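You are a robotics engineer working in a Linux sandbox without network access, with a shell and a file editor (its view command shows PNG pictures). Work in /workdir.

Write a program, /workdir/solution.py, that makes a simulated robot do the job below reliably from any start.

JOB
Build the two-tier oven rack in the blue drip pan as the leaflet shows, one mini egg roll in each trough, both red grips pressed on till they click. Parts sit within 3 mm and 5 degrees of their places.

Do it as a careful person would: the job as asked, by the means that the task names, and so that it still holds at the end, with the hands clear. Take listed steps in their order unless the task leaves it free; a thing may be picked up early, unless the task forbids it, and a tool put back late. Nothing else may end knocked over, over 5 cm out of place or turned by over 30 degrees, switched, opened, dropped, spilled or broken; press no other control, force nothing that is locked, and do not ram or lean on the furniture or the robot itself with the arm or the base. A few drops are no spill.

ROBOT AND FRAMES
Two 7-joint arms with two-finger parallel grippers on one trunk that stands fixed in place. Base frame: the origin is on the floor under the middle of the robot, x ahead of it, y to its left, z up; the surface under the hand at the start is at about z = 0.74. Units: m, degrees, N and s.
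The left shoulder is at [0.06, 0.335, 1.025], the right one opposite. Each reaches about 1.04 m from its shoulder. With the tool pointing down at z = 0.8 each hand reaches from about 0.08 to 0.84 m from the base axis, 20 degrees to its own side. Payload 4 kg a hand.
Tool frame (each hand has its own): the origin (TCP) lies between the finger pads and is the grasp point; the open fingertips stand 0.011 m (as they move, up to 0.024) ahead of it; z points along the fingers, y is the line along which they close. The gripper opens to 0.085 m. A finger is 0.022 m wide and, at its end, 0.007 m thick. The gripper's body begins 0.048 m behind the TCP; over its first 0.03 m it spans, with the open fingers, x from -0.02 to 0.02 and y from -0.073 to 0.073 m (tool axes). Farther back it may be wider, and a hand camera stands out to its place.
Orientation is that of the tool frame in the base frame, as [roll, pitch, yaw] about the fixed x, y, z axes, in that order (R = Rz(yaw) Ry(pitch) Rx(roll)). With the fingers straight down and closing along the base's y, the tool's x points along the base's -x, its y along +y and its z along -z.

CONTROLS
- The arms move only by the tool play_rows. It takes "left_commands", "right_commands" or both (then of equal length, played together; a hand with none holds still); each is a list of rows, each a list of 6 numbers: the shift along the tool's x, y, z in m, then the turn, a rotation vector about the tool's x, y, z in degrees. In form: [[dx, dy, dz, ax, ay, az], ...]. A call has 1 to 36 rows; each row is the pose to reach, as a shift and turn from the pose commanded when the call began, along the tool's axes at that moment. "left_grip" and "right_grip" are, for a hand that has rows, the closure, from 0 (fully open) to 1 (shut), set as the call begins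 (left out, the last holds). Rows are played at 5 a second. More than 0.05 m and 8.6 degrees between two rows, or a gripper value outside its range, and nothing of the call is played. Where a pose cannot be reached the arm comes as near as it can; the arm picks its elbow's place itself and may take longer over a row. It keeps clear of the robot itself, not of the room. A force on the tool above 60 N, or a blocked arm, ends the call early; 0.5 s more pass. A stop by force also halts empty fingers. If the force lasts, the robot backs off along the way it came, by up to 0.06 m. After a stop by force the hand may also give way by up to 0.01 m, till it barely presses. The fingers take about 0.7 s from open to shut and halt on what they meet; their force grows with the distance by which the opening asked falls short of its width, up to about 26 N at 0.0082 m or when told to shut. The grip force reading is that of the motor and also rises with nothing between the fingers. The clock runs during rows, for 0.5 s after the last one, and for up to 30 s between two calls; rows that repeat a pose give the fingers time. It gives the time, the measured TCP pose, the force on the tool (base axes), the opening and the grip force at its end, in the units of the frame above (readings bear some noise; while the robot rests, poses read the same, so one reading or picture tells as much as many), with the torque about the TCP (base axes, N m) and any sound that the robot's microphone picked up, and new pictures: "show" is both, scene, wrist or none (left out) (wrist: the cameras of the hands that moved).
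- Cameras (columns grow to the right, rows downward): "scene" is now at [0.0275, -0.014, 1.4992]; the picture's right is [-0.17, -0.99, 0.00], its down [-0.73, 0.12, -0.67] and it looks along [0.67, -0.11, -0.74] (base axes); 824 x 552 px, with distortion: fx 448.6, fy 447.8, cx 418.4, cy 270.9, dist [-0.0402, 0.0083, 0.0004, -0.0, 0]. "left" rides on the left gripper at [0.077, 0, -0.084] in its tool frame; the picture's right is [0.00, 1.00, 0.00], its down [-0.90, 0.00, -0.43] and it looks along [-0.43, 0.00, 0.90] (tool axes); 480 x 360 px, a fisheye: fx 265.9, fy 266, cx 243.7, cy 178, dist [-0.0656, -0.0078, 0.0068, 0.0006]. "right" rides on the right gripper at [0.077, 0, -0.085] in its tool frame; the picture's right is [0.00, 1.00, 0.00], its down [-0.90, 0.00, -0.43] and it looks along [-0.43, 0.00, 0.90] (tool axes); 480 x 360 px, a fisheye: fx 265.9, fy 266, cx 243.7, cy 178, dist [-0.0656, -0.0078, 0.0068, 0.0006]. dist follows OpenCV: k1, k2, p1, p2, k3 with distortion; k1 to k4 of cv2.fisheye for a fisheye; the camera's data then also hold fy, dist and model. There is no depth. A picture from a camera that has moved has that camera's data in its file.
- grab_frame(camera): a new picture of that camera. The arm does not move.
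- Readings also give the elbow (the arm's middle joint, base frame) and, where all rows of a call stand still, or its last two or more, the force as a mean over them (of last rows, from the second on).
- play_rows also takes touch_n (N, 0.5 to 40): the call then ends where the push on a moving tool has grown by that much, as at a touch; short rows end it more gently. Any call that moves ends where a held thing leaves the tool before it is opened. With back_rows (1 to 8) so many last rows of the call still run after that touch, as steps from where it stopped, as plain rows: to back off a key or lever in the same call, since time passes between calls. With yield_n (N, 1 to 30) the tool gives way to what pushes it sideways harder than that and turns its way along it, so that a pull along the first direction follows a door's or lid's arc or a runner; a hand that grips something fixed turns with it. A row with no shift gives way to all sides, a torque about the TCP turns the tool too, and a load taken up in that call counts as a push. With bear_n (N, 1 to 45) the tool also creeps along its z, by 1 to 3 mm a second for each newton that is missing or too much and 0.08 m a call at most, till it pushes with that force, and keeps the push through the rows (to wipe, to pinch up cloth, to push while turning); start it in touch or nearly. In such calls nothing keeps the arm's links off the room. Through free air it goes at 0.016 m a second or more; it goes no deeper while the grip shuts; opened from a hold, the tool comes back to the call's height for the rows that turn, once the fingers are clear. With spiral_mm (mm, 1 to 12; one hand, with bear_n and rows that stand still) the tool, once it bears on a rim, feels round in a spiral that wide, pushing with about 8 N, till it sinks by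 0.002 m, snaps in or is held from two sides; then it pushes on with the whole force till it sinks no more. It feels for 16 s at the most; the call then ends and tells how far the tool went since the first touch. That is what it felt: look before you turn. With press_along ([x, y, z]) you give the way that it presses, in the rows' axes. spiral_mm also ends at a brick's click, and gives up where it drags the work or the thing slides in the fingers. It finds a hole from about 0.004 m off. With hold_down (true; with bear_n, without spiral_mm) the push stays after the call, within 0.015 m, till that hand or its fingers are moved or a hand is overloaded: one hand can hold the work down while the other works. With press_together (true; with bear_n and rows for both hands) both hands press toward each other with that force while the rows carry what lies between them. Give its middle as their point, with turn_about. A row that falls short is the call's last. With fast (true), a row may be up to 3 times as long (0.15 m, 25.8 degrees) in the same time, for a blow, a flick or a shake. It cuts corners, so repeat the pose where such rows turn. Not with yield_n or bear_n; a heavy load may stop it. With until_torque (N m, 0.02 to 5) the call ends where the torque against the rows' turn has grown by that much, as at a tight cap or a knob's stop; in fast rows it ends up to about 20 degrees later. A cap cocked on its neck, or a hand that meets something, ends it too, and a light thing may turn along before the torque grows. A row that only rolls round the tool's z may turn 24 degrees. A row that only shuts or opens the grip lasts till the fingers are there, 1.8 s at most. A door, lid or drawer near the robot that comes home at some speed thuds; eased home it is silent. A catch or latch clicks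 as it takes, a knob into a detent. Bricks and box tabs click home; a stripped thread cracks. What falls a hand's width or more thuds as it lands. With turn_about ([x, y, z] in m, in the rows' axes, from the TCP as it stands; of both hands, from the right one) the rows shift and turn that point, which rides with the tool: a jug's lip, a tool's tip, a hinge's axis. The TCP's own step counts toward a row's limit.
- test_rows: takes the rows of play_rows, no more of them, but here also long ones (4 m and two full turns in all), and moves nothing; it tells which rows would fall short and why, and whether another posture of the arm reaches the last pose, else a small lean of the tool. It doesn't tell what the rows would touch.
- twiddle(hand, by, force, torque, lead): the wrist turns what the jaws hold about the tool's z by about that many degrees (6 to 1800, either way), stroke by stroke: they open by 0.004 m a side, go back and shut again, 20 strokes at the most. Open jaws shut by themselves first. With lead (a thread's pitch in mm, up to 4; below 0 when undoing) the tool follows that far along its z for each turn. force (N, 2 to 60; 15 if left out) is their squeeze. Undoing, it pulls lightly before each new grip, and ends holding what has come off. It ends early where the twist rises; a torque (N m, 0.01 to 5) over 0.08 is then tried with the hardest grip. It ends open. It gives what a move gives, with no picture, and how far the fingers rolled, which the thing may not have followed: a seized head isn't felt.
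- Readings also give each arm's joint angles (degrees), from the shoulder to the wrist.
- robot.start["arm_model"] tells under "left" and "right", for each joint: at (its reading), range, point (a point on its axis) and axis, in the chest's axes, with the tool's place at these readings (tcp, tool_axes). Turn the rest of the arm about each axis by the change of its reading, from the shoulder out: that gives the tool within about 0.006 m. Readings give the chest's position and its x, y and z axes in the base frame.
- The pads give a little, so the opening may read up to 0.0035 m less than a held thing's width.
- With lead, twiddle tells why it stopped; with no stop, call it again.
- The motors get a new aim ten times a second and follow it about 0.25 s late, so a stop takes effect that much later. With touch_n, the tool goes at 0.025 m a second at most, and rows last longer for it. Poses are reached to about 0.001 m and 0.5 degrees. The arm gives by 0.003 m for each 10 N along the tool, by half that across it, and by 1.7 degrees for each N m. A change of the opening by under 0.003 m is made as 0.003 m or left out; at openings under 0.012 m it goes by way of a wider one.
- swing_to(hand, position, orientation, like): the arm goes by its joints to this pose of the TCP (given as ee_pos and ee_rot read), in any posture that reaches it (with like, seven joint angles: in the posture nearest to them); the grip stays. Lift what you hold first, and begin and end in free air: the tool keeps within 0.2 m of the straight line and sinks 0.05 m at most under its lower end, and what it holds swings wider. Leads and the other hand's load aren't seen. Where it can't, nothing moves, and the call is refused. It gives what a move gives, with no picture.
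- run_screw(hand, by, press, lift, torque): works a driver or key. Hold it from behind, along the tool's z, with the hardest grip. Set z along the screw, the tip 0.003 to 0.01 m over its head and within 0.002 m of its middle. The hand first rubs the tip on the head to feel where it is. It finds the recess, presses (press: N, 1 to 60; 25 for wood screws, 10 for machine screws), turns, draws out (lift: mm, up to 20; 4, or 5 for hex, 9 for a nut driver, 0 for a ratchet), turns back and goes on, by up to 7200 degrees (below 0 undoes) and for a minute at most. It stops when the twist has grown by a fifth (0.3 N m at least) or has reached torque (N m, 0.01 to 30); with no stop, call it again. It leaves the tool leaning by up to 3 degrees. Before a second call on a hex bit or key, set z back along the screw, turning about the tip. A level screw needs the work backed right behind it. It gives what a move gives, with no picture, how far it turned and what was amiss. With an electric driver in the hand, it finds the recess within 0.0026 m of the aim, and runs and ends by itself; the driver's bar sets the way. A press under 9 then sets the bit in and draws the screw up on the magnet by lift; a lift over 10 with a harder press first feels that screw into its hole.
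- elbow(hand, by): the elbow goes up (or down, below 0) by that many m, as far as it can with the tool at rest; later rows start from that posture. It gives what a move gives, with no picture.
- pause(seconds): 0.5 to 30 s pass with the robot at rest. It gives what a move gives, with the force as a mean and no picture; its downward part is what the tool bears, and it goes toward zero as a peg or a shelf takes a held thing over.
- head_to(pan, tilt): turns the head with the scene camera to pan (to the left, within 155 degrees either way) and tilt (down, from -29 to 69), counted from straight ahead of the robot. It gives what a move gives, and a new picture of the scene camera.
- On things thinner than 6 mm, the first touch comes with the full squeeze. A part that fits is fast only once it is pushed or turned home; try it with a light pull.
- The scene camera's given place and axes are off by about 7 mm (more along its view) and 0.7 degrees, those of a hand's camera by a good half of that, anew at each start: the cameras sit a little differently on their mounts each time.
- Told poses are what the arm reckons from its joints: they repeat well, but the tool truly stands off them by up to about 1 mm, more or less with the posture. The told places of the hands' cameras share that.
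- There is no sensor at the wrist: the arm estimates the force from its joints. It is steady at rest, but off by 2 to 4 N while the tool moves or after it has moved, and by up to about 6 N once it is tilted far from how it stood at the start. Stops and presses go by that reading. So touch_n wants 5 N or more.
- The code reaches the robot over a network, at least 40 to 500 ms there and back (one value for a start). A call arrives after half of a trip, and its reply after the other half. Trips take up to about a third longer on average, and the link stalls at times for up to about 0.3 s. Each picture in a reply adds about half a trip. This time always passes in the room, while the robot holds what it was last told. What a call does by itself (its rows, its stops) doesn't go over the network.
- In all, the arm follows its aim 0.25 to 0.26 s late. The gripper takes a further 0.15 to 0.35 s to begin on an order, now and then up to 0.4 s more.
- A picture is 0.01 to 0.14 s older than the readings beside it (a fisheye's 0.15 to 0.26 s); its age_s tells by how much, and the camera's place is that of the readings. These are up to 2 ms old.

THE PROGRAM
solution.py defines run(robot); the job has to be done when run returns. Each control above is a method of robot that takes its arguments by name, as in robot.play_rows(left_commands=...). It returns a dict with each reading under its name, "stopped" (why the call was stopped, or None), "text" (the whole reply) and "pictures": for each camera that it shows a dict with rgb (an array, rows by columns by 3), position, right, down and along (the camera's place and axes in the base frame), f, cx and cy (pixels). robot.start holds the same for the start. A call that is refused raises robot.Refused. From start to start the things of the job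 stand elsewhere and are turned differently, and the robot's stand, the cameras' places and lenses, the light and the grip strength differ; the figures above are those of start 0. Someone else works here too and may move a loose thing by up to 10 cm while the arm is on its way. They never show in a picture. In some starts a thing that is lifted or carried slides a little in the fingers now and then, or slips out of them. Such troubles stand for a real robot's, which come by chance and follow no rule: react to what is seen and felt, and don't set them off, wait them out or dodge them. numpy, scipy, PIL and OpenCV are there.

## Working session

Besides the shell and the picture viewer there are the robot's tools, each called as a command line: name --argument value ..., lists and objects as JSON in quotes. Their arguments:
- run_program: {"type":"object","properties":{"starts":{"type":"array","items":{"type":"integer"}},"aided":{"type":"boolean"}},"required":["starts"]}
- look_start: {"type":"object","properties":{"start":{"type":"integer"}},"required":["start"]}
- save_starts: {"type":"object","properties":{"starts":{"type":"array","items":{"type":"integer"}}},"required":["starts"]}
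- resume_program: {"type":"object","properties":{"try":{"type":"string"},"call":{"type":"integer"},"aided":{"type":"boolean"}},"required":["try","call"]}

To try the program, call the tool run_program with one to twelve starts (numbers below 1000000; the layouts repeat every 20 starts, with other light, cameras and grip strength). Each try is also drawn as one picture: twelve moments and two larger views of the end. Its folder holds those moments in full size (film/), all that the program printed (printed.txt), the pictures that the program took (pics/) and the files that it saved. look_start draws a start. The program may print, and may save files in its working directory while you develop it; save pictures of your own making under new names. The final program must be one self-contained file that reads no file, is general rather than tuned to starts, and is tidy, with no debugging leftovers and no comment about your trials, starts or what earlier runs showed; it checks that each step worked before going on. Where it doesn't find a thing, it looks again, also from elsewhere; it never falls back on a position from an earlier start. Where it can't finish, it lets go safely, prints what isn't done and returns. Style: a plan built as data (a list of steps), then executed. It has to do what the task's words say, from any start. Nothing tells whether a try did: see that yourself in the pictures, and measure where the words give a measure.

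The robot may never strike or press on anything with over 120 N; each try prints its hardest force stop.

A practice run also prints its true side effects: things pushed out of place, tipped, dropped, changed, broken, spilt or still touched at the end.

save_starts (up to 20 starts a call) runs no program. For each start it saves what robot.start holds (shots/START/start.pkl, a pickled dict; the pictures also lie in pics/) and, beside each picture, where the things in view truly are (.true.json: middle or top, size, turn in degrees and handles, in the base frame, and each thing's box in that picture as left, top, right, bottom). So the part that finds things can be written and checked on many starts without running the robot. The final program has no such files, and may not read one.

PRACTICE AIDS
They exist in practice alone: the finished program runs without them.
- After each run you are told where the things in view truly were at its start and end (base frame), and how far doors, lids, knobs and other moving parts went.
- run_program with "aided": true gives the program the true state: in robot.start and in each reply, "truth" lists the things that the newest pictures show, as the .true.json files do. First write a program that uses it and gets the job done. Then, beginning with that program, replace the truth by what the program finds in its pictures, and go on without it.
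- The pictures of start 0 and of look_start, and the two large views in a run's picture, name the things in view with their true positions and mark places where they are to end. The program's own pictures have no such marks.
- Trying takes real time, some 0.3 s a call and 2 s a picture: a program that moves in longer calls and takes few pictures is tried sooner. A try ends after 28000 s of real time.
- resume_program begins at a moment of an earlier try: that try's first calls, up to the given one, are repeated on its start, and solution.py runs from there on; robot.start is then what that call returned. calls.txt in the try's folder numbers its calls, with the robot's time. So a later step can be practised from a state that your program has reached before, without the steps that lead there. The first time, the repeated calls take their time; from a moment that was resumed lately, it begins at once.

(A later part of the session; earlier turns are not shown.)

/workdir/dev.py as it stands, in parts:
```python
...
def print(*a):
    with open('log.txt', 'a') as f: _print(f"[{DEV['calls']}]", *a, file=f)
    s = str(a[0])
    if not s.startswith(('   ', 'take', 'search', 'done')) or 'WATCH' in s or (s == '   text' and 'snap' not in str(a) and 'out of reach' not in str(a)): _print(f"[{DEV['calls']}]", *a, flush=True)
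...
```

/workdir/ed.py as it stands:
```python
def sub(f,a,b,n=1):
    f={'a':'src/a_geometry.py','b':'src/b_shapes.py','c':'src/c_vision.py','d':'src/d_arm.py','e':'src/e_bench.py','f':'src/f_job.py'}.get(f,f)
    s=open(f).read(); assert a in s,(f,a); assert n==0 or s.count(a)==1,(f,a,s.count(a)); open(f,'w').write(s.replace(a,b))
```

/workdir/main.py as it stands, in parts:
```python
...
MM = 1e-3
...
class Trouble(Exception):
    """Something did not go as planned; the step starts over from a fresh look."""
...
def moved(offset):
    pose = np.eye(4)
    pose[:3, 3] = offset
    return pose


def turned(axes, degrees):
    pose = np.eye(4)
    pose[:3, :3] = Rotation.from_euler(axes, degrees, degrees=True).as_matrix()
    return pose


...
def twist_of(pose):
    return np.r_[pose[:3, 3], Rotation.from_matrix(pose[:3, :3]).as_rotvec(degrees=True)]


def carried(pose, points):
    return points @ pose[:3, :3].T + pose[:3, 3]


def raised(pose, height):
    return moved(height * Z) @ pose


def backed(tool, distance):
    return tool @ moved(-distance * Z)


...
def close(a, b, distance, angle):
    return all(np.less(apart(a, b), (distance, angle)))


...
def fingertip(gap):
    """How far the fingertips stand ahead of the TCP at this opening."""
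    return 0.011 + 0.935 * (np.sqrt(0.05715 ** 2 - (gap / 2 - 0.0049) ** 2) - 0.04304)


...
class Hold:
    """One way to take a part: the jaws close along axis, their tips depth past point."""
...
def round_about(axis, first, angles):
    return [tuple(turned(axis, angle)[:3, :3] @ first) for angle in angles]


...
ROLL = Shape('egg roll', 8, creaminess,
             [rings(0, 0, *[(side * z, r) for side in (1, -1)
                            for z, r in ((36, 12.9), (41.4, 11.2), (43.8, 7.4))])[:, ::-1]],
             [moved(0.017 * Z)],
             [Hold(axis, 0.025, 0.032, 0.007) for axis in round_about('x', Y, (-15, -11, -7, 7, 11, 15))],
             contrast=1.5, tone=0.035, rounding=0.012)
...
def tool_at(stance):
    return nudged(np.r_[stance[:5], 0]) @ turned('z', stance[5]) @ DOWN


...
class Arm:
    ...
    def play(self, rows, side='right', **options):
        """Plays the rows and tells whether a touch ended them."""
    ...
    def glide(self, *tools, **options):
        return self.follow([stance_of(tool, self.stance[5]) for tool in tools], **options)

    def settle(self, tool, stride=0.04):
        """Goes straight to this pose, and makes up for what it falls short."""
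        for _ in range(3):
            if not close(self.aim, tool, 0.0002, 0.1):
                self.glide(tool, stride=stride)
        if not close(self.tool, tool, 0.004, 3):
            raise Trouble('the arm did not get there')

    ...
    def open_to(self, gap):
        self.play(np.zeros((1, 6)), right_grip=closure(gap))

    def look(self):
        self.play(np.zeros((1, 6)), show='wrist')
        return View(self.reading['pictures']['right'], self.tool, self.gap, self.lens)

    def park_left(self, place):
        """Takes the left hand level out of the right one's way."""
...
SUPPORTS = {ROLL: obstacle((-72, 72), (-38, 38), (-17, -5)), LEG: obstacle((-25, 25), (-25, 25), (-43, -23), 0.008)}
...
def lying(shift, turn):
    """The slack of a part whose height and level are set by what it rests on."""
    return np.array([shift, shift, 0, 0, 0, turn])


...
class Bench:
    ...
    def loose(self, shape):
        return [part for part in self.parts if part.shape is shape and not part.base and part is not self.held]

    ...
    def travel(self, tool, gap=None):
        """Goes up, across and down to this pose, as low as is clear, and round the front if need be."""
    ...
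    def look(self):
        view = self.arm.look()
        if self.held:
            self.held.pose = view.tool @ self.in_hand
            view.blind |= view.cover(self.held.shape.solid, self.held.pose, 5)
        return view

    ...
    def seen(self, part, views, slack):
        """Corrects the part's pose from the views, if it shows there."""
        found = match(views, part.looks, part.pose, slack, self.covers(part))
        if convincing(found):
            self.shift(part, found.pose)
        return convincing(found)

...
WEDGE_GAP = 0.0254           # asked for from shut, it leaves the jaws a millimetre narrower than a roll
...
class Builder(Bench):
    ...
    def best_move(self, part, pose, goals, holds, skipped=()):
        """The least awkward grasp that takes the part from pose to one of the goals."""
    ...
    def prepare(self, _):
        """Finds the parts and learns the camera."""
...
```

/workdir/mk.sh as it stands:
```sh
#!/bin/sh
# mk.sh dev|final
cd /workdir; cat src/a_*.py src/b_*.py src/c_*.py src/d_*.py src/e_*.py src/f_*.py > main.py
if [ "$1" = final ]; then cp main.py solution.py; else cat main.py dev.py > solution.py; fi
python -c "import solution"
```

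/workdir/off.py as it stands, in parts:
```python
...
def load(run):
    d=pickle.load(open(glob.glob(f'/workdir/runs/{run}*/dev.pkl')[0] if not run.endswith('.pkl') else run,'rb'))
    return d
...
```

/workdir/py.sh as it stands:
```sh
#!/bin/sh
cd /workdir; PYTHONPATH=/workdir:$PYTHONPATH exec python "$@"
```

```bash
cd /workdir; cat > tmp/l2.py <<'E'
from off import *
for f in sorted(glob.glob('runs/02[234]*/rec.pkl')):
    R=pickle.load(open(f,'rb')); print(f,len(R))
    for c in sorted(R,key=lambda c:(c.get('asked',0),abs(c.get('pre',0))))[::1 if '022' in f or '023' in f else 4]:
        print('  ',' '.join('%s=%s'%(k,np.round(v,1)) for k,v in c.items() if k not in('k','rep','left','F2','g2')), 'LEFT' if c['left'] else '')
E
./py.sh tmp/l2.py | cut -c1-150 | head -150
```

```text
runs/022_start1/rec.pkl 140
   asked=22.5 pre=0 depth=2 tilt=10 along=0 lean=0 gap=23.1 F=2.5 spin=0 bad=1 ft=[-0.3 -0.5  0.9] 
   asked=22.5 pre=0 depth=8 tilt=10 along=20 lean=0 gap=23.7 F=2.5 spin=0 bad=1 ft=[-0.5  0.6 -0.4] 
   asked=22.5 pre=0 depth=2 tilt=10 along=20 lean=12 gap=23.1 F=3.0 spin=0 bad=2 ft=[0.2 1.4 0.1] 
   asked=22.5 pre=0 depth=2 tilt=0 along=20 lean=0 gap=23.1 F=2.8 spin=0 bad=2 ft=[ 0.8 -0.6  0.2] 
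   asked=22.5 pre=0 depth=5 tilt=0 along=20 lean=0 gap=23.1 F=2.4 spin=0 bad=0 ft=[-0.1  0.4  0.1] 
   asked=22.5 pre=0 depth=2 tilt=10 along=20 lean=12 gap=23.7 F=3.0 spin=0 bad=0 ft=[-0.5  0.  -1.3] re=1 d=[-1. -1.  0.] after=0 LEFT
   asked=22.5 pre=0 depth=2 tilt=10 along=0 lean=0 gap=23.1 F=3.8 spin=0 bad=1 ft=[ 0.7 -0.6 -0.2] re=1 d=[0. 0. 0.] after=0 LEFT
   asked=22.5 pre=0 depth=8 tilt=10 along=0 lean=0 gap=23.1 F=0.8 spin=0 bad=0 ft=[-1.1 -1.6  1.2] 
   asked=22.5 pre=0 depth=8 tilt=0 along=20 lean=0 gap=20.8 F=23.9 spin=0 bad=1 ft=[-0.5  0.  -0.4] re=1 d=[ 0. -1.  0.] after=0 
   asked=22.5 pre=0 depth=8 tilt=10 along=20 lean=0 gap=22.9 F=0.1 spin=0 bad=2 ft=[-0.2  0.6 -0.5] 
   asked=22.5 pre=0 depth=2 tilt=10 along=0 lean=0 gap=22.9 F=0.1 spin=0 bad=2 ft=[ 0.3 -0.5  0.4] 
   asked=22.5 pre=0 depth=8 tilt=10 along=0 lean=12 gap=22.9 F=0.0 spin=0 bad=2 ft=[ 0.2 -0.5 -1.3] 
   asked=22.5 pre=0 depth=2 tilt=0 along=0 lean=12 gap=22.9 F=0.0 spin=0 bad=2 ft=[ 0.5  0.5 -1.2] 
   asked=22.5 pre=0 depth=5 tilt=10 along=20 lean=12 gap=21.6 F=21.8 spin=0 bad=2 ft=[-0.9  0.1  0.9] re=1 d=[ -1. -19.  -2.] after=88 
   asked=22.5 pre=0 depth=8 tilt=0 along=0 lean=12 gap=23.1 F=2.1 spin=0 bad=0 ft=[-0.8  0.2 -0.4] 
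   asked=22.5 pre=0 depth=2 tilt=10 along=20 lean=0 gap=23.7 F=2.6 spin=0 bad=1 ft=[-0.8 -1.1  0.9] 
   asked=22.5 pre=0 depth=2 tilt=10 along=0 lean=12 gap=23.1 F=3.1 spin=0 bad=1 ft=[-0.6  0.4 -1.1] 
   asked=22.5 pre=0 depth=2 tilt=10 along=0 lean=12 gap=23.1 F=0.8 spin=23 bad=2 ft=[ 0.1  0.2 -0.8] 
   asked=22.5 pre=1 depth=8 tilt=10 along=20 lean=12 gap=23.7 F=2.8 spin=0 bad=2 ft=[-0.5  0.2  0.5] 
   asked=22.5 pre=1 depth=2 tilt=10 along=0 lean=0 gap=23.1 F=2.9 spin=0 bad=2 ft=[-0.2  0.   0.8] 
   asked=22.5 pre=1 depth=8 tilt=0 along=0 lean=0 gap=23.1 F=2.6 spin=0 bad=0 ft=[-0.1  0.   1.2] 
   asked=22.5 pre=1 depth=5 tilt=10 along=0 lean=0 gap=22.4 F=7.3 spin=0 bad=2 ft=[-0.1 -0.7  2.5] re=1 d=[  0. -15.  -2.] after=70 
   asked=22.5 pre=1 depth=2 tilt=10 along=20 lean=12 gap=23.1 F=3.4 spin=0 bad=0 ft=[-0.5  0.   0.4] 
   asked=22.5 pre=1 depth=8 tilt=0 along=0 lean=12 gap=31.7 F=1.5 spin=0 bad=0 ft=[ 1.3 -0.6  0.3] re=1 d=[-1.  0.  0.] after=23 LEFT
   asked=22.5 pre=1 depth=5 tilt=0 along=0 lean=12 gap=23.1 F=2.8 spin=23 bad=1 ft=[-0.4 -0.8 -0.5] 
   asked=22.5 pre=1 depth=8 tilt=10 along=0 lean=12 gap=23.1 F=3.0 spin=0 bad=1 ft=[-0.9  0.2  0.1] 
   asked=22.5 pre=1 depth=5 tilt=10 along=0 lean=0 gap=22.9 F=0.0 spin=0 bad=2 ft=[-1.2 -0.9 -0.7] 
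   asked=22.5 pre=1 depth=5 tilt=10 along=20 lean=0 gap=22.9 F=0.0 spin=0 bad=2 ft=[-1.8 -0.9  0.4] 
   asked=22.5 pre=1 depth=8 tilt=10 along=20 lean=12 gap=22.9 F=0.0 spin=0 bad=2 ft=[-0.2  1.2  0.5] 
   asked=22.5 pre=1 depth=8 tilt=10 along=0 lean=0 gap=22.4 F=0.0 spin=0 bad=2 ft=[-1.5 -2.   0.1] 
   asked=22.5 pre=1 depth=5 tilt=0 along=0 lean=0 gap=23.1 F=2.4 spin=0 bad=1 ft=[-1.1 -0.5 -0.1] 
   asked=22.5 pre=1 depth=5 tilt=10 along=0 lean=12 gap=23.1 F=2.7 spin=0 bad=1 ft=[ 0.4 -0.8  0.2] 
   asked=22.5 pre=1 depth=5 tilt=10 along=20 lean=12 gap=23.1 F=3.5 spin=0 bad=1 ft=[-0.7  0.1  0.3] 
   asked=22.5 pre=1 depth=5 tilt=10 along=20 lean=12 gap=23.1 F=3.7 spin=0 bad=2 ft=[-1.5 -0.6  0.7] 
   asked=22.5 pre=1 depth=8 tilt=0 along=20 lean=12 gap=23.1 F=2.8 spin=0 bad=0 ft=[0.5 0.6 0.8] 
   asked=22.5 pre=1 depth=5 tilt=10 along=20 lean=12 gap=23.7 F=3.2 spin=0 bad=1 ft=[-0.7  1.1  0.4] 
   asked=22.5 pre=1 depth=5 tilt=0 along=0 lean=12 gap=23.1 F=3.2 spin=0 bad=1 ft=[-1.3  1.4 -1.2] 
   asked=22.5 pre=1 depth=2 tilt=10 along=0 lean=0 gap=23.1 F=0.2 spin=23 bad=2 ft=[-1.7  1.1  1.8] 
   asked=22.5 pre=1 depth=8 tilt=10 along=20 lean=12 gap=22.9 F=0.0 spin=23 bad=2 ft=[-0.9  0.9  0.4] 
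   asked=24.3 pre=0 depth=8 tilt=0 along=20 lean=0 gap=24.4 F=1.0 spin=0 bad=1 ft=[ 0.3 -0.3  0.1] 
   asked=24.3 pre=0 depth=2 tilt=0 along=20 lean=0 gap=22.9 F=2.9 spin=0 bad=1 ft=[-0.3 -0.8 -1.9] 
   asked=24.3 pre=0 depth=8 tilt=0 along=0 lean=0 gap=24.4 F=1.5 spin=0 bad=2 ft=[ 0.7  0.6 -0.6] 
   asked=24.3 pre=0 depth=8 tilt=0 along=20 lean=12 gap=24.4 F=1.4 spin=0 bad=0 ft=[0.6 0.6 0.8] 
   asked=24.3 pre=0 depth=8 tilt=10 along=20 lean=12 gap=24.7 F=0.5 spin=0 bad=0 ft=[ 0.1  0.8 -0.4] 
   asked=24.3 pre=0 depth=2 tilt=0 along=0 lean=12 gap=24.4 F=1.3 spin=0 bad=0 ft=[ 0.2  2.  -0.5] 
   asked=24.3 pre=0 depth=2 tilt=0 along=20 lean=0 gap=24.4 F=0.7 spin=0 bad=0 ft=[ 0.2 -0.1 -0.1] 
   asked=24.3 pre=0 depth=5 tilt=10 along=20 lean=12 gap=24.4 F=1.7 spin=0 bad=0 ft=[ 0.3 -0.7 -1.1] 
   asked=24.3 pre=0 depth=5 tilt=0 along=20 lean=0 gap=22.9 F=3.4 spin=0 bad=1 ft=[ 0.6  0.6 -1. ] 
   asked=24.3 pre=0 depth=5 tilt=10 along=0 lean=12 gap=24.7 F=1.6 spin=0 bad=2 ft=[ 1.3 -0.8 -1.3] 
   asked=24.3 pre=0 depth=8 tilt=0 along=20 lean=0 gap=23.7 F=1.9 spin=23 bad=1 ft=[-1.1  0.2 -0.2] 
   asked=24.3 pre=0 depth=5 tilt=0 along=0 lean=12 gap=34.1 F=0.0 spin=23 bad=1 ft=[-0.2  0.5 -1.6] re=1 d=[ 0. -1.  0.] after=23 LEFT
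   asked=24.3 pre=0 depth=8 tilt=0 along=0 lean=0 gap=34.1 F=0.1 spin=23 bad=2 ft=[-0.9 -0.4 -1.8] re=1 d=[0. 0. 0.] after=23 LEFT
   asked=24.3 pre=0 depth=5 tilt=10 along=0 lean=12 gap=22.4 F=6.8 spin=0 bad=0 ft=[-0.9 -0.4  2.7] re=1 d=[0. 0. 0.] after=0 
   asked=24.3 pre=0 depth=5 tilt=0 along=20 lean=12 gap=23.9 F=0.1 spin=0 bad=2 ft=[0.  0.1 0.4] 
   asked=24.3 pre=0 depth=2 tilt=0 along=20 lean=12 gap=23.9 F=0.0 spin=0 bad=2 ft=[-0.4 -0.5 -1. ] 
   asked=24.3 pre=0 depth=5 tilt=0 along=0 lean=12 gap=24.7 F=0.0 spin=0 bad=2 ft=[-0.6 -0.7 -1.2] 
   asked=24.3 pre=0 depth=5 tilt=0 along=0 lean=0 gap=24.7 F=0.1 spin=0 bad=2 ft=[-0.3 -0.7 -0.7] 
   asked=24.3 pre=0 depth=8 tilt=10 along=20 lean=0 gap=24.7 F=0.1 spin=0 bad=2 ft=[-0.3 -0.3  1.4] 
   asked=24.3 pre=0 depth=5 tilt=0 along=0 lean=12 gap=24.4 F=0.1 spin=0 bad=2 ft=[-0.1  0.4 -0.5] 
   asked=24.3 pre=0 depth=5 tilt=10 along=0 lean=0 gap=23.1 F=7.7 spin=0 bad=0 ft=[ 0.6 -0.4  0.9] re=1 d=[ 0. -1.  0.] after=0 
   asked=24.3 pre=0 depth=2 tilt=0 along=20 lean=12 gap=24.4 F=1.7 spin=0 bad=1 ft=[-1.   0.1 -0.4] 
   asked=24.3 pre=0 depth=2 tilt=10 along=20 lean=12 gap=24.4 F=2.1 spin=0 bad=1 ft=[-0.6  0.8 -1. ] re=1 d=[-1.  0.  0.] after=0 LEFT
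   asked=24.3 pre=0 depth=2 tilt=0 along=20 lean=0 gap=24.4 F=1.4 spin=0 bad=0 ft=[-0.2  0.5  0.2] 
   asked=24.3 pre=0 depth=8 tilt=10 along=20 lean=0 gap=34.1 F=0.0 spin=0 bad=0 ft=[-1.7 -0.9  0.3] re=1 d=[ 1. -1.  0.] after=0 LEFT
   asked=24.3 pre=0 depth=8 tilt=10 along=0 lean=12 gap=24.7 F=1.3 spin=0 bad=1 ft=[-0.8  0.1  1.3] 
   asked=24.3 pre=0 depth=8 tilt=0 along=20 lean=12 gap=24.4 F=1.1 spin=0 bad=1 ft=[-0.6  0.7 -0.4] 
   asked=24.3 pre=0 depth=8 tilt=10 along=20 lean=12 gap=25.5 F=2.4 spin=23 bad=2 ft=[-1.7 -0.8  1.9] 
   asked=24.3 pre=0 depth=2 tilt=0 along=0 lean=12 gap=24.7 F=0.0 spin=23 bad=2 ft=[ 1.1  0.  -0.8] 
   asked=24.3 pre=0 depth=5 tilt=0 along=20 lean=12 gap=24.7 F=0.0 spin=23 bad=2 ft=[ 0.1  2.1 -0.7] 
   asked=24.3 pre=0 depth=5 tilt=10 along=20 lean=0 gap=23.9 F=0.1 spin=23 bad=2 ft=[-1.1 -0.1  0.7] 
   asked=24.3 pre=0 depth=5 tilt=0 along=20 lean=12 gap=23.9 F=0.0 spin=23 bad=2 ft=[-0.7  1.  -0.3] 
   asked=24.3 pre=0 depth=5 tilt=0 along=0 lean=12 gap=23.9 F=0.0 spin=23 bad=2 ft=[-0.1  0.2  0.2] 
   asked=24.3 pre=1 depth=5 tilt=10 along=20 lean=12 gap=32.5 F=1.3 spin=0 bad=0 ft=[0.3 0.4 0.7] re=1 d=[ 0. -1.  0.] after=0 LEFT
   asked=24.3 pre=1 depth=2 tilt=10 along=20 lean=12 gap=24.4 F=2.5 spin=0 bad=1 ft=[1.3 1.  0. ] 
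   asked=24.3 pre=1 depth=8 tilt=10 along=20 lean=0 gap=24.4 F=1.4 spin=0 bad=1 ft=[-0.4 -0.2 -0.5] 
   asked=24.3 pre=1 depth=8 tilt=0 along=20 lean=12 gap=23.7 F=2.1 spin=0 bad=1 ft=[0.1 0.4 0.8] 
   asked=24.3 pre=1 depth=2 tilt=10 along=20 lean=0 gap=33.3 F=0.9 spin=0 bad=1 ft=[ 0.1 -1.   1. ] re=1 d=[ 1. -1.  0.] after=0 LEFT
   asked=24.3 pre=1 depth=5 tilt=0 along=20 lean=0 gap=24.4 F=1.2 spin=0 bad=0 ft=[-0.3 -0.1 -0.2] 
   asked=24.3 pre=1 depth=2 tilt=0 along=20 lean=0 gap=24.4 F=0.8 spin=23 bad=1 ft=[ 0.1 -0.6 -0.4] 
   asked=24.3 pre=1 depth=2 tilt=10 along=0 lean=12 gap=23.7 F=2.9 spin=23 bad=2 ft=[-0.9  0.1  1.5] 
   asked=24.3 pre=1 depth=8 tilt=0 along=20 lean=12 gap=23.9 F=0.1 spin=0 bad=2 ft=[1.  0.1 0.7] 
   asked=24.3 pre=1 depth=2 tilt=10 along=0 lean=12 gap=23.7 F=0.0 spin=0 bad=2 ft=[-1.   0.8  0.8] 
   asked=24.3 pre=1 depth=8 tilt=0 along=20 lean=12 gap=24.7 F=0.0 spin=0 bad=2 ft=[-0.6  0.3 -0.8] 
   asked=24.3 pre=1 depth=2 tilt=10 along=0 lean=12 gap=24.7 F=0.1 spin=0 bad=2 ft=[-0.5 -1.1 -1. ] 
   asked=24.3 pre=1 depth=8 tilt=10 along=0 lean=0 gap=24.4 F=0.0 spin=0 bad=2 ft=[-1.6 -2.1  0. ] 
   asked=24.3 pre=1 depth=2 tilt=10 along=20 lean=12 gap=24.7 F=1.6 spin=0 bad=1 ft=[-0.8  0.8  0. ] 
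   asked=24.3 pre=1 depth=2 tilt=10 along=0 lean=0 gap=24.4 F=2.5 spin=0 bad=1 ft=[-1.8  0.2  0.1] 
   asked=24.3 pre=1 depth=5 tilt=0 along=20 lean=12 gap=23.1 F=2.7 spin=0 bad=2 ft=[-1.2  0.8  2.2] 
   asked=24.3 pre=1 depth=2 tilt=0 along=0 lean=0 gap=24.4 F=1.3 spin=0 bad=0 ft=[-1.5 -1.6  0.2] 
   asked=24.3 pre=1 depth=8 tilt=0 along=0 lean=12 gap=25.5 F=5.4 spin=0 bad=1 ft=[ 0.5  1.  -0.2] re=1 d=[-2. -1.  0.] after=23 LEFT
   asked=24.3 pre=1 depth=5 tilt=0 along=0 lean=12 gap=23.9 F=0.0 spin=23 bad=2 ft=[-1.   0.2 -1.4] 
   asked=24.3 pre=1 depth=8 tilt=0 along=20 lean=12 gap=23.9 F=0.0 spin=23 bad=2 ft=[-0.8  0.4 -0.1] 
   asked=24.3 pre=1 depth=8 tilt=10 along=0 lean=0 gap=23.9 F=0.1 spin=23 bad=2 ft=[-0.1  0.3  1.3] 
   asked=25.5 pre=0 depth=5 tilt=10 along=20 lean=0 gap=26.0 F=0.3 spin=0 bad=1 ft=[-0.6  0.2  0. ] 
   asked=25.5 pre=0 depth=5 tilt=10 along=20 lean=0 gap=25.5 F=0.5 spin=0 bad=1 ft=[ 0.  -0.2 -0.1] 
   asked=25.5 pre=0 depth=5 tilt=0 along=0 lean=0 gap=25.5 F=1.5 spin=0 bad=1 ft=[ 0.9  0.7 -0.8] 
   asked=25.5 pre=0 depth=5 tilt=10 along=20 lean=12 gap=26.0 F=0.6 spin=0 bad=1 ft=[ 1.2  0.6 -1. ] 
   asked=25.5 pre=0 depth=8 tilt=10 along=0 lean=12 gap=25.5 F=0.7 spin=0 bad=1 ft=[ 0.   0.3 -0.1] 
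   asked=25.5 pre=0 depth=8 tilt=10 along=0 lean=0 gap=25.5 F=1.1 spin=0 bad=1 ft=[ 1.2  0.8 -0.3] 
   asked=25.5 pre=0 depth=5 tilt=0 along=0 lean=0 gap=25.5 F=1.3 spin=0 bad=1 ft=[-0.3 -0.6  0.4] 
   asked=25.5 pre=0 depth=2 tilt=0 along=20 lean=0 gap=26.0 F=1.3 spin=0 bad=2 ft=[-0.2  0.7  0.4] 
   asked=25.5 pre=0 depth=2 tilt=0 along=20 lean=0 gap=26.5 F=0.3 spin=0 bad=2 ft=[-1.   0.   0.5] 
   asked=25.5 pre=0 depth=8 tilt=10 along=20 lean=0 gap=25.5 F=0.3 spin=0 bad=2 ft=[-0.2  0.7  0.7] 
   asked=25.5 pre=0 depth=5 tilt=10 along=20 lean=12 gap=23.9 F=1.5 spin=0 bad=2 ft=[0.3 1.7 0.7] 
   asked=25.5 pre=0 depth=8 tilt=0 along=0 lean=12 gap=25.2 F=0.7 spin=0 bad=0 ft=[ 0.1 -0.5 -1.5] 
   asked=25.5 pre=0 depth=5 tilt=0 along=20 lean=12 gap=25.5 F=0.4 spin=0 bad=1 ft=[0.3 1.1 0.2] 
   asked=25.5 pre=0 depth=5 tilt=10 along=20 lean=12 gap=25.5 F=1.0 spin=0 bad=2 ft=[-1.  -1.1 -0.6] 
   asked=25.5 pre=0 depth=2 tilt=0 along=20 lean=0 gap=26.0 F=1.1 spin=0 bad=2 ft=[-1.7  0.1  0. ] 
   asked=25.5 pre=0 depth=8 tilt=0 along=0 lean=0 gap=26.0 F=0.0 spin=0 bad=0 ft=[-0.5 -0.6  0.2] 
   asked=25.5 pre=0 depth=2 tilt=0 along=0 lean=0 gap=26.0 F=1.4 spin=23 bad=1 ft=[-0.9 -0.5  0.3] 
   asked=25.5 pre=0 depth=8 tilt=10 along=0 lean=0 gap=25.5 F=0.6 spin=23 bad=1 ft=[ 0.1  0.6 -0.9] 
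   asked=25.5 pre=0 depth=2 tilt=10 along=0 lean=0 gap=25.5 F=0.0 spin=0 bad=2 ft=[-0.4 -1.4 -0.9] 
   asked=25.5 pre=0 depth=8 tilt=0 along=20 lean=0 gap=25.5 F=0.1 spin=0 bad=2 ft=[-1.3 -0.1 -0.5] 
   asked=25.5 pre=0 depth=2 tilt=0 along=20 lean=0 gap=25.5 F=0.0 spin=0 bad=2 ft=[-0.5 -0.4 -0.3] 
   asked=25.5 pre=0 depth=8 tilt=0 along=20 lean=0 gap=25.5 F=0.1 spin=0 bad=2 ft=[-1.1 -1.2 -0.3] 
   asked=25.5 pre=0 depth=2 tilt=0 along=0 lean=0 gap=25.2 F=0.9 spin=0 bad=1 ft=[-0.1 -0.1 -0.1] 
   asked=25.5 pre=0 depth=8 tilt=10 along=0 lean=0 gap=25.5 F=0.8 spin=0 bad=1 ft=[-1.1 -0.5 -0.1] 
   asked=25.5 pre=0 depth=2 tilt=10 along=20 lean=12 gap=25.5 F=1.3 spin=0 bad=1 ft=[-1.3  1.  -0.8] 
   asked=25.5 pre=0 depth=2 tilt=10 along=20 lean=0 gap=24.4 F=2.2 spin=0 bad=1 ft=[-1.4  0.8  0.6] 
   asked=25.5 pre=0 depth=5 tilt=10 along=20 lean=12 gap=25.5 F=1.0 spin=0 bad=0 ft=[-0.8  0.7  0.5] 
   asked=25.5 pre=0 depth=2 tilt=10 along=0 lean=12 gap=25.5 F=1.1 spin=0 bad=1 ft=[-0.8  0.2 -1.8] 
   asked=25.5 pre=0 depth=5 tilt=0 along=20 lean=0 gap=24.7 F=0.1 spin=23 bad=2 ft=[-2.  -0.2  0.1] 
   asked=25.5 pre=0 depth=5 tilt=10 along=20 lean=12 gap=26.0 F=0.1 spin=23 bad=2 ft=[ 0.4  0.4 -0.6] 
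   asked=25.5 pre=0 depth=8 tilt=10 along=20 lean=0 gap=25.5 F=0.1 spin=23 bad=2 ft=[-0.4  0.5  0.6] 
   asked=25.5 pre=1 depth=2 tilt=0 along=0 lean=12 gap=25.2 F=0.7 spin=0 bad=1 ft=[-1.1  0.2 -0.8] 
   asked=25.5 pre=1 depth=8 tilt=10 along=20 lean=12 gap=25.5 F=1.3 spin=0 bad=1 ft=[-0.1  0.  -1. ] 
   asked=25.5 pre=1 depth=8 tilt=10 along=20 lean=0 gap=26.0 F=0.7 spin=0 bad=1 ft=[0.4 0.3 0.5] 
   asked=25.5 pre=1 depth=2 tilt=0 along=20 lean=12 gap=26.0 F=0.7 spin=0 bad=2 ft=[ 0.5  0.2 -0.1] 
   asked=25.5 pre=1 depth=2 tilt=0 along=0 lean=0 gap=25.5 F=1.2 spin=0 bad=2 ft=[-0.3  0.1  0.4] 
   asked=25.5 pre=1 depth=5 tilt=0 along=0 lean=0 gap=26.0 F=0.5 spin=0 bad=0 ft=[-0.8 -0.9 -0.8] 
   asked=25.5 pre=1 depth=8 tilt=10 along=20 lean=12 gap=25.5 F=0.7 spin=0 bad=0 ft=[ 0.  -0.3  0.1] 
   asked=25.5 pre=1 depth=8 tilt=10 along=20 lean=12 gap=25.2 F=0.6 spin=23 bad=1 ft=[-0.7 -0.2 -1.2] 
   asked=25.5 pre=1 depth=2 tilt=10 along=20 lean=0 gap=26.0 F=0.0 spin=0 bad=2 ft=[ 0.8 -1.1  0.5] 
   asked=25.5 pre=1 depth=5 tilt=10 along=20 lean=0 gap=26.0 F=0.1 spin=0 bad=2 ft=[-2.1  0.3 -0.6] 
   asked=25.5 pre=1 depth=8 tilt=0 along=0 lean=12 gap=25.5 F=0.1 spin=0 bad=2 ft=[-0.6 -0.5  0.1] 
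   asked=25.5 pre=1 depth=5 tilt=0 along=0 lean=0 gap=25.5 F=0.1 spin=0 bad=2 ft=[-1.1 -0.3 -1. ] 
   asked=25.5 pre=1 depth=2 tilt=0 along=0 lean=12 gap=26.0 F=0.7 spin=0 bad=1 ft=[ 0.5  0.2 -0.5] 
   asked=25.5 pre=1 depth=2 tilt=10 along=0 lean=0 gap=25.5 F=0.1 spin=0 bad=2 ft=[-2.  -0.6  0.6] 
   asked=25.5 pre=1 depth=8 tilt=10 along=20 lean=12 gap=24.4 F=1.7 spin=0 bad=2 ft=[-1.  -0.4  1.1] 
   asked=25.5 pre=1 depth=5 tilt=10 along=20 lean=0 gap=26.0 F=0.1 spin=23 bad=2 ft=[-1.1 -0.3  0.5] 
runs/022_start3/rec.pkl 133
   asked=22.5 pre=0 depth=8 tilt=10 along=0 lean=12 gap=23.6 F=2.8 spin=0 bad=0 ft=[0.  0.8 0.6] 
   asked=22.5 pre=0 depth=2 tilt=0 along=20 lean=12 gap=22.8 F=0.0 spin=0 bad=1 ft=[0.6 0.6 1.2] 
   asked=22.5 pre=0 depth=8 tilt=10 along=20 lean=12 gap=22.4 F=0.1 spin=0 bad=1 ft=[-0.8  0.1  0.2] 
   asked=22.5 pre=0 depth=8 tilt=10 along=0 lean=12 gap=22.4 F=0.0 spin=0 bad=1 ft=[ 0.9  1.1 -0.7] 
   asked=22.5 pre=0 depth=8 tilt=10 along=20 lean=0 gap=22.4 F=0.0 spin=0 bad=1 ft=[ 0.3 -1.1  1.2] 
   asked=22.5 pre=0 depth=8 tilt=0 along=0 lean=12 gap=22.4 F=0.1 spin=0 bad=1 ft=[1.1 0.7 0.6] 
   asked=22.5 pre=0 depth=2 tilt=0 along=0 lean=0 gap=23.2 F=2.8 spin=0 bad=0 ft=[0.6 1.2 0.8] 
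   asked=22.5 pre=0 depth=5 tilt=10 along=0 lean=12 gap=23.6 F=2.9 spin=50 bad=1 ft=[0.2 0.  0.4] Traceback (most recent call last):
  File "/workdir/tmp/l2.py", line 5, in <module>
    print('  ',' '.join('%s=%s'%(k,np.round(v,1)) for k,v in c.items() if k not in('k','rep','left','F2','g2')), 'LEFT' if c['left'] else '')
    ~~~~~^^^^^^^^^^^^^^^^^^^^^^^^^^^^^^^^^^^^^^^^^^^^^^^^^^^^^^^^^^^^^^^^^^^^^^^^^^^^^^^^^^^^^^^^^^^^^^^^^^^^^^^^^^^^^^^^^^^^^^^^^^^^^^^^^^^^
BrokenPipeError: [Errno 32] Broken pipe
```

```bash
cd /workdir; cat > tmp/l2.py <<'E'
from off import *
from collections import defaultdict
for g in('023','024'):
    R=[c for f in sorted(glob.glob(f'runs/{g}*/rec.pkl')) for c in pickle.load(open(f,'rb'))]
    print(g,len(R),{k:sorted(set(np.round([c[k] for c in R],1).tolist())) for k in('asked','pre','speed')})
    G=defaultdict(list)
    for c in R: G[(c['asked'],abs(c['pre']))].append(c)
    for k,L in sorted(G.items()):
        ok=[c for c in L if 'sag' in c]
        print(k,len(L),'left',sum(c['left'] for c in L),'sag>3',sum(norm(c['sag'])>3 for c in ok),'F %.1f F2 %.1f minF2 %.1f'%(np.mean([c['F'] for c in L]),np.mean([c['F2'] for c in ok] or [0]),np.min([c['F2'] for c in ok] or [0])),'fz max %.1f'%max([c.get('fz',0) for c in L]))
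E
./py.sh tmp/l2.py | cut -c1-170 | head -40; grep -n "pre\|arm.glide" runs/023_start0/solution.py | tail -12 | cut -c1-260
```

```text
023 59 {'asked': [23.5, 24.3, 25.0], 'pre': [0, 1], 'speed': [1.0, 2.5]}
(23.5, np.int64(0)) 11 left 3 sag>3 7 F 2.2 F2 0.9 minF2 0.0 fz max 12.7
(23.5, np.int64(1)) 9 left 1 sag>3 3 F 2.5 F2 1.5 minF2 0.0 fz max 11.9
(24.3, np.int64(0)) 12 left 1 sag>3 7 F 2.1 F2 1.2 minF2 0.0 fz max 12.4
(24.3, np.int64(1)) 8 left 0 sag>3 4 F 1.7 F2 1.2 minF2 0.9 fz max 8.9
(25, np.int64(0)) 14 left 0 sag>3 6 F 1.1 F2 0.7 minF2 0.1 fz max 10.3
(25, np.int64(1)) 5 left 0 sag>3 1 F 0.7 F2 0.6 minF2 0.3 fz max 4.4
024 130 {'asked': [24.9, 25.3], 'pre': [-11, 0, 11], 'speed': [0, 10, 20, 30]}
(24.9, 0) 22 left 0 sag>3 3 F 1.3 F2 0.8 minF2 0.0 fz max 8.3
(24.9, 11) 43 left 0 sag>3 7 F 1.2 F2 1.0 minF2 0.1 fz max 3.4
(25.3, 0) 22 left 0 sag>3 3 F 1.0 F2 0.7 minF2 0.0 fz max 10.2
(25.3, 11) 43 left 0 sag>3 6 F 0.8 F2 0.7 minF2 0.0 fz max 4.4
979:            self.arm.glide(raised(self.arm.tool, fit.hover - self.short_of(goal)), stride=0.01)
1033:    def prepare(self):
1088:    builder.prepare()
1131:            c = dict(asked=[25, 24.3, 23.5][(k + rep) % 3], pre=rng.choice([0, 1]), speed=rng.choice([1, 2.5])); left = False; s = []
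1133:                if c['pre']:
1134:                    arm.glide(at(t, 3), stride=.015); arm.open_to(.0282)
1135:                arm.glide(at(t, -14), stride=.015); arm.open_to(c['asked'] * MM); g0 = arm.gap * 1e3
1137:                arm.glide(at(t, 8), stride=c['speed'] * MM); c.update(gap=arm.gap * 1e3, F=arm.squeeze, fz=round(arm.reading['right_ft_force'][2] - f0, 1), g0=g0)
1138:                T = at(t, 8); arm.glide(raised(T, .04), stride=.012); arm.glide(moved([0, -.08, .04]) @ T, raised(T, .04))
1140:                arm.glide(raised(T, .001), stride=.01)
1145:                arm.glide(at(t, -60)); t, ok = refresh(t['centre']); bad += left or c['F'] > 5
1146:        arm.glide(at(t, -60))
```

```bash
cd /workdir; cat > tmp/w10.py <<'E'
from off import *
import sys
rows=[]
for run in sorted(r for p in sys.argv[1:] for r in glob.glob(f'runs/{p}*/dev.pkl')):
    d=load(run); L=d['log']
    for i,(n,o,k,r) in enumerate(L):
        if o.get('touch_n') in(8,14) and 23<r['right_finger_gap']*1e3<27.5 and L[i-1][3]['right_finger_gap']>.023:
            vi=max(v for v in d['views'] if v<n); r0=L[i-1][3]; T=moved(r0['right_ee_pos'])@turned('xyz',r0['right_ee_rot'])
            T1=moved(r['right_ee_pos'])@turned('xyz',r['right_ee_rot'])
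            tip=carried(T,np.array([0,0,fingertip(.025)]))-[0,0,.022]; t=min([u for u in d['views'][vi]['truth'] if u['name']=='mini egg roll'],key=lambda u:norm(u['centre']-tip))
            ax=turned('z',t['yaw'])[:3,:3]; e=ax.T@(tip-t['centre'])*1e3; zt=ax.T@T[:3,2]
            spin=np.degrees(np.arctan2(zt[1],-zt[2])); lean=np.degrees(np.arcsin(zt[0])); sg=np.sign(spin)
            dF=ax.T@(np.array(r['right_ft_force'])-r0['right_ft_force'])
            rows.append((abs(round(spin/4)*4),abs(lean),e[1]*sg,e[2],bool(r['stopped']),(T1[2,3]-T[2,3])*1e3+22,dF[2],t['tilt'],run[5:-8],n,o['touch_n']))
from collections import defaultdict
G=defaultdict(list)
for r in rows: G[(r[0],int(r[1]+2.5)//10*10)].append(r)
for k,L in sorted(G.items()): print('spin %d lean %d'%k,len(L),'stops',sum(r[4] for r in L),'lat %.1f±%.1f'%(np.mean([r[2] for r in L]),np.std([r[2] for r in L])),'z %.1f'%np.mean([r[3] for r in L]),'dF %.1f max %.1f'%(np.mean([r[6] for r in L]),np.max([r[6] for r in L])),'short %.1f max %.1f'%(np.mean([r[5] for r in L]),np.max([r[5] for r in L])))
for r in rows:
    if r[4]: print('spin %d lean %.0f lat %.1f z %.1f %s short %.1f dF %.1f t%d %s %d touch %d'%r)
E
./py.sh tmp/w10.py 029 030
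```

```text
spin 8 lean 0 61 stops 4 lat 0.8±0.7 z -6.8 dF 1.2 max 5.1 short 0.6 max 7.6
spin 8 lean 10 26 stops 1 lat 0.4±0.8 z -5.5 dF 1.8 max 4.8 short 0.7 max 3.5
spin 8 lean 20 10 stops 2 lat 0.3±0.5 z -4.3 dF 1.4 max 3.0 short 2.4 max 15.3
spin 12 lean 10 2 stops 0 lat 0.2±0.8 z -4.8 dF 1.1 max 2.6 short -0.4 max -0.3
spin 12 lean 20 2 stops 0 lat -0.8±1.0 z -3.5 dF -0.6 max 0.0 short 0.8 max 2.0
spin 12 lean 30 1 stops 0 lat -0.4±0.0 z -2.5 dF 0.4 max 0.4 short 0.3 max 0.3
spin 16 lean 10 3 stops 0 lat -0.1±0.5 z -0.3 dF 0.2 max 1.1 short 0.0 max 0.2
spin 8 lean 5 lat -0.1 z -6.4 True short 7.6 dF 3.8 t0 029_start0 255 touch 8
spin 8 lean 5 lat -0.5 z -7.2 True short 4.6 dF -1.6 t0 029_start0 261 touch 8
spin 8 lean 0 lat 0.2 z -6.8 True short 5.7 dF 1.8 t0 029_start6 317 touch 8
spin 8 lean 20 lat 0.8 z -4.7 True short 6.6 dF -1.1 t0 029_start7 96 touch 8
spin 8 lean 10 lat 0.6 z -6.5 True short 1.2 dF 2.4 t0 029_start8 83 touch 8
spin 8 lean 5 lat 1.4 z -7.4 True short 4.7 dF 3.1 t0 029_start8 254 touch 8
spin 8 lean 20 lat 0.6 z -4.6 True short 15.3 dF 0.0 t0 030_start7 96 touch 14
```

```bash
cd /workdir; cat > tmp/e2.py <<'E'
from ed import sub
sub('d', """        self.aim, self.heard = self.tool, ''
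""", """        self.aim, self.heard, self.fell_short = self.tool, '', False
""")
sub('d', """        if not close(self.tool, tool, 0.004, 3):
            raise Trouble('the arm did not get there')
""", """        if not close(self.tool, tool, 0.004, 3):
            self.fell_short = True
            raise Trouble('the arm did not get there')

    def swing(self, side, tool):
        \"\"\"Swings to this pose by the joints, into the posture that leaves them the most room.\"\"\"
        angles = Rotation.from_matrix(tool[:3, :3]).as_euler('xyz', degrees=True)
        with suppress(self.robot.Refused):
            self.reading = self.robot.swing_to(hand=side, position=tool[:3, 3].tolist(), orientation=angles.tolist(),
                                               like=EASY_JOINTS)
        self.aim = self.tool

    def go_home(self):
        self.fell_short = False
        self.glide(raised(self.aim, max(0, HOME[2] - self.aim[2, 3])))
        self.swing('right', tool_at(HOME))
""")
sub('d', """DOWN = turned('y', 180)
""", """EASY_JOINTS = [0, 25, 0, 80, 0, 75, 0]
HOME = (0.47, -0.3, 1.02, 0, 0, -120)
DOWN = turned('y', 180)
""")
sub('f', """        self.arm.park_left(np.array([0.35, 0.5]))
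""", """        self.arm.park_left(np.array([0.35, 0.5]))
        self.arm.go_home()
""")
E
./py.sh tmp/e2.py && ./mk.sh dev
cat > exp_wedge.py <<'E'

def _run(robot):
    b = Builder(robot); arm = b.arm; b.prepare(None)
    rng = np.random.default_rng(int(robot.start['right_ee_pos'][0] * 1e4)); rec = []
    combos = [(s, d, o) for s in (7, 11.25, 15) for d in ('vert', 'plane') for o in (-1, 0, 1)] + [(0, 'plane', 0), (0, 'plane', 1)]
    todo = [combos[i] for _ in range(4) for i in rng.permutation(len(combos))]
    for k, part in enumerate(b.loose(ROLL)):
        for rep in range(10):
            if not todo: break
            s, d, o = todo.pop(); sg = rng.choice([-1, 1])
            part.pose = moved(part.place) @ turned('z', np.degrees(np.arctan2(part.pose[1, 0], part.pose[0, 0])))
            hold = Hold(round_about('x', Y, (sg * s,))[0], 0.025, 0.032, 0.007)
            move = b.best_move(part, part.pose, [part.pose], [hold], [p for p in b.fixtures if p.shape is SUPPORTS[ROLL]])
            try:
                arm.open_to(0); b.travel(backed(part.pose @ move.grasp, .055), WEDGE_GAP); v = b.look()
                if not b.seen(part, [v], lying(.008, 5)) or any(0 < norm(q.place - part.place) < .04 for q in b.loose(ROLL)): break
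                tool = part.pose @ move.grasp; y = tool[:3, 1]
                up = Z if d == 'vert' else (Z - y[2] * y) / np.sqrt(1 - y[2] ** 2)
                side = y * (np.sign(y[2]) or 1); side = side * (1, 1, 0)       # toward the higher finger
                tool = moved(o * MM * side) @ tool
                arm.settle(moved(.022 * up) @ tool); arm.glide(moved(.018 * up) @ tool); f0 = np.array(arm.reading['right_ft_force']); F = []; lat = []
                for h in range(16, -1, -2):
                    arm.play([twist_of(inv(arm.aim) @ moved(h * MM * up) @ tool)]); f = np.array(arm.reading['right_ft_force']) - f0
                    F.append((f[2], f @ side, arm.squeeze)); lat.append((arm.tool[:3, 3] - tool[:3, 3] - h * MM * up) @ side * 1e3)
                    if f[2] > 9: break
                t = min([u for u in v.truth if u['name'] == 'mini egg roll'], key=lambda u: norm(np.array(u['centre']) - part.place))
                rec.append(dict(s=s, d=d, o=o, k=k, F=np.array(F), lat=lat, lean=np.degrees(np.arcsin(abs(tool[:3, 2] @ part.pose[:3, 0]))), gap=arm.gap, t=t, e=(part.place - t['centre']) @ side * 1e3))
                arm.open_to(.032); arm.glide(backed(tool, .055))
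            except Trouble as e: print('trouble', e)
    pickle.dump(rec, open('rec.pkl', 'wb')); print(len(rec))
E
cat main.py dev.py exp_wedge.py > solution.py
```

```text
(no output)
```

run_program --starts '[9,7]' --aided true

```text
start 9: the program ran to its end; ended at 1938 s after 1338 calls; force stops 0; side effects: none; picture: runs/031_start9/film.png
truly, at the start (base frame, m): blue drip pan middle [0.622, -0.18, 0.749], turned -88.0 degrees; black lower rack middle [0.5, -0.506, 0.763], turned -84.0 degrees; silver upper rack middle [0.667, -0.509, 0.762], turned -89.0 degrees; rack leg middle [0.495, -0.141, 0.783], turned -95.0 degrees; rack leg middle [0.491, -0.181, 0.783], turned -95.0 degrees; rack leg middle [0.487, -0.221, 0.783], turned -95.0 degrees; rack leg middle [0.483, -0.26, 0.783], turned -95.0 degrees; mini egg roll middle [0.481, 0.175, 0.757], turned 9.0 degrees; mini egg roll middle [0.489, 0.123, 0.757], turned 9.0 degrees; mini egg roll middle [0.497, 0.072, 0.757], turned 9.0 degrees; mini egg roll middle [0.505, 0.021, 0.757], turned 9.0 degrees; mini egg roll middle [0.6, 0.193, 0.757], turned 9.0 degrees; mini egg roll middle [0.608, 0.142, 0.757], turned 9.0 degrees; mini egg roll middle [0.616, 0.09, 0.757], turned 9.0 degrees; mini egg roll middle [0.624, 0.039, 0.757], turned 9.0 degrees; red grip middle [0.412, -0.154, 0.748], turned -34.0 degrees
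truly, at the end (base frame, m): blue drip pan middle [0.622, -0.18, 0.749], turned -88.0 degrees; black lower rack middle [0.5, -0.506, 0.763], turned -84.0 degrees; silver upper rack middle [0.667, -0.509, 0.762], turned -89.0 degrees; rack leg middle [0.495, -0.141, 0.783], turned -95.0 degrees; rack leg middle [0.491, -0.181, 0.783], turned -95.0 degrees; rack leg middle [0.487, -0.221, 0.783], turned -95.0 degrees; rack leg middle [0.483, -0.26, 0.783], turned -95.0 degrees; mini egg roll middle [0.483, 0.173, 0.757], turned 11.0 degrees; mini egg roll middle [0.483, 0.127, 0.757], turned 9.0 degrees; mini egg roll middle [0.493, 0.068, 0.757], turned 6.0 degrees; mini egg roll middle [0.5, 0.022, 0.757], turned 5.0 degrees; mini egg roll middle [0.604, 0.196, 0.757], turned 4.0 degrees; mini egg roll middle [0.611, 0.139, 0.757], turned 2.0 degrees; mini egg roll middle [0.617, 0.09, 0.757], turned 8.0 degrees; mini egg roll middle [0.625, 0.04, 0.757], turned 8.0 degrees; red grip middle [0.412, -0.154, 0.748], turned -34.0 degrees
[1337] 80
[1337] cpu 31 views 99

start 7: the program crashed; ended at 415 s after 269 calls; force stops 0; side effects: none; picture: runs/031_start7/film.png
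truly, at the start (base frame, m): blue drip pan middle [0.601, -0.116, 0.749], turned -91.0 degrees; black lower rack middle [0.454, -0.416, 0.763], turned 100.0 degrees; silver upper rack middle [0.646, -0.366, 0.762], turned -96.0 degrees; rack leg middle [0.417, -0.069, 0.783], turned -75.0 degrees; rack leg middle [0.427, -0.108, 0.783], turned -75.0 degrees; rack leg middle [0.438, -0.146, 0.783], turned -75.0 degrees; rack leg middle [0.449, -0.185, 0.783], turned -75.0 degrees; mini egg roll middle [0.497, 0.267, 0.757], turned -7.0 degrees; mini egg roll middle [0.491, 0.215, 0.757], turned -7.0 degrees; mini egg roll middle [0.485, 0.163, 0.757], turned -7.0 degrees; mini egg roll middle [0.479, 0.112, 0.757], turned -7.0 degrees; mini egg roll middle [0.617, 0.253, 0.757], turned -7.0 degrees; mini egg roll middle [0.611, 0.201, 0.757], turned -7.0 degrees; mini egg roll middle [0.604, 0.149, 0.757], turned -7.0 degrees; mini egg roll middle [0.598, 0.098, 0.757], turned -7.0 degrees; red grip middle [0.428, 0.005, 0.748], turned -159.0 degrees
truly, at the end (base frame, m): blue drip pan middle [0.601, -0.116, 0.749], turned -91.0 degrees; black lower rack middle [0.454, -0.416, 0.763], turned 100.0 degrees; silver upper rack middle [0.646, -0.366, 0.762], turned -96.0 degrees; rack leg middle [0.417, -0.069, 0.783], turned -75.0 degrees; rack leg middle [0.427, -0.108, 0.783], turned -75.0 degrees; rack leg middle [0.438, -0.146, 0.783], turned -75.0 degrees; rack leg middle [0.449, -0.185, 0.783], turned -75.0 degrees; mini egg roll middle [0.497, 0.267, 0.757], turned -7.0 degrees; mini egg roll middle [0.491, 0.215, 0.757], turned -7.0 degrees; mini egg roll middle [0.485, 0.163, 0.757], turned -7.0 degrees; mini egg roll middle [0.479, 0.112, 0.757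], turned -7.0 degrees; mini egg roll middle [0.619, 0.246, 0.757], turned -5.0 degrees; mini egg roll middle [0.612, 0.195, 0.757], turned -5.0 degrees; mini egg roll middle [0.604, 0.149, 0.757], turned -7.0 degrees; mini egg roll middle [0.598, 0.098, 0.757], turned -7.0 degrees; red grip middle [0.428, 0.005, 0.748], turned -159.0 degrees
[268] cpu 21 views 33
Traceback (most recent call last):
  File "solution.py", line 1353, in run
    try: _run(robot)
         ~~~~^^^^^^^
  File "solution.py", line 1371, in _run
    arm.open_to(0); b.travel(backed(part.pose @ move.grasp, .055), WEDGE_GAP); v = b.look()
                                    ~~~~~~~~~~^~~~~~~~~~~~
ValueError: matmul: Input operand 1 does not have enough dimensions (has 0, gufunc core with signature (n?,k),(k,m?)->(n?,m?) requires 1)
```

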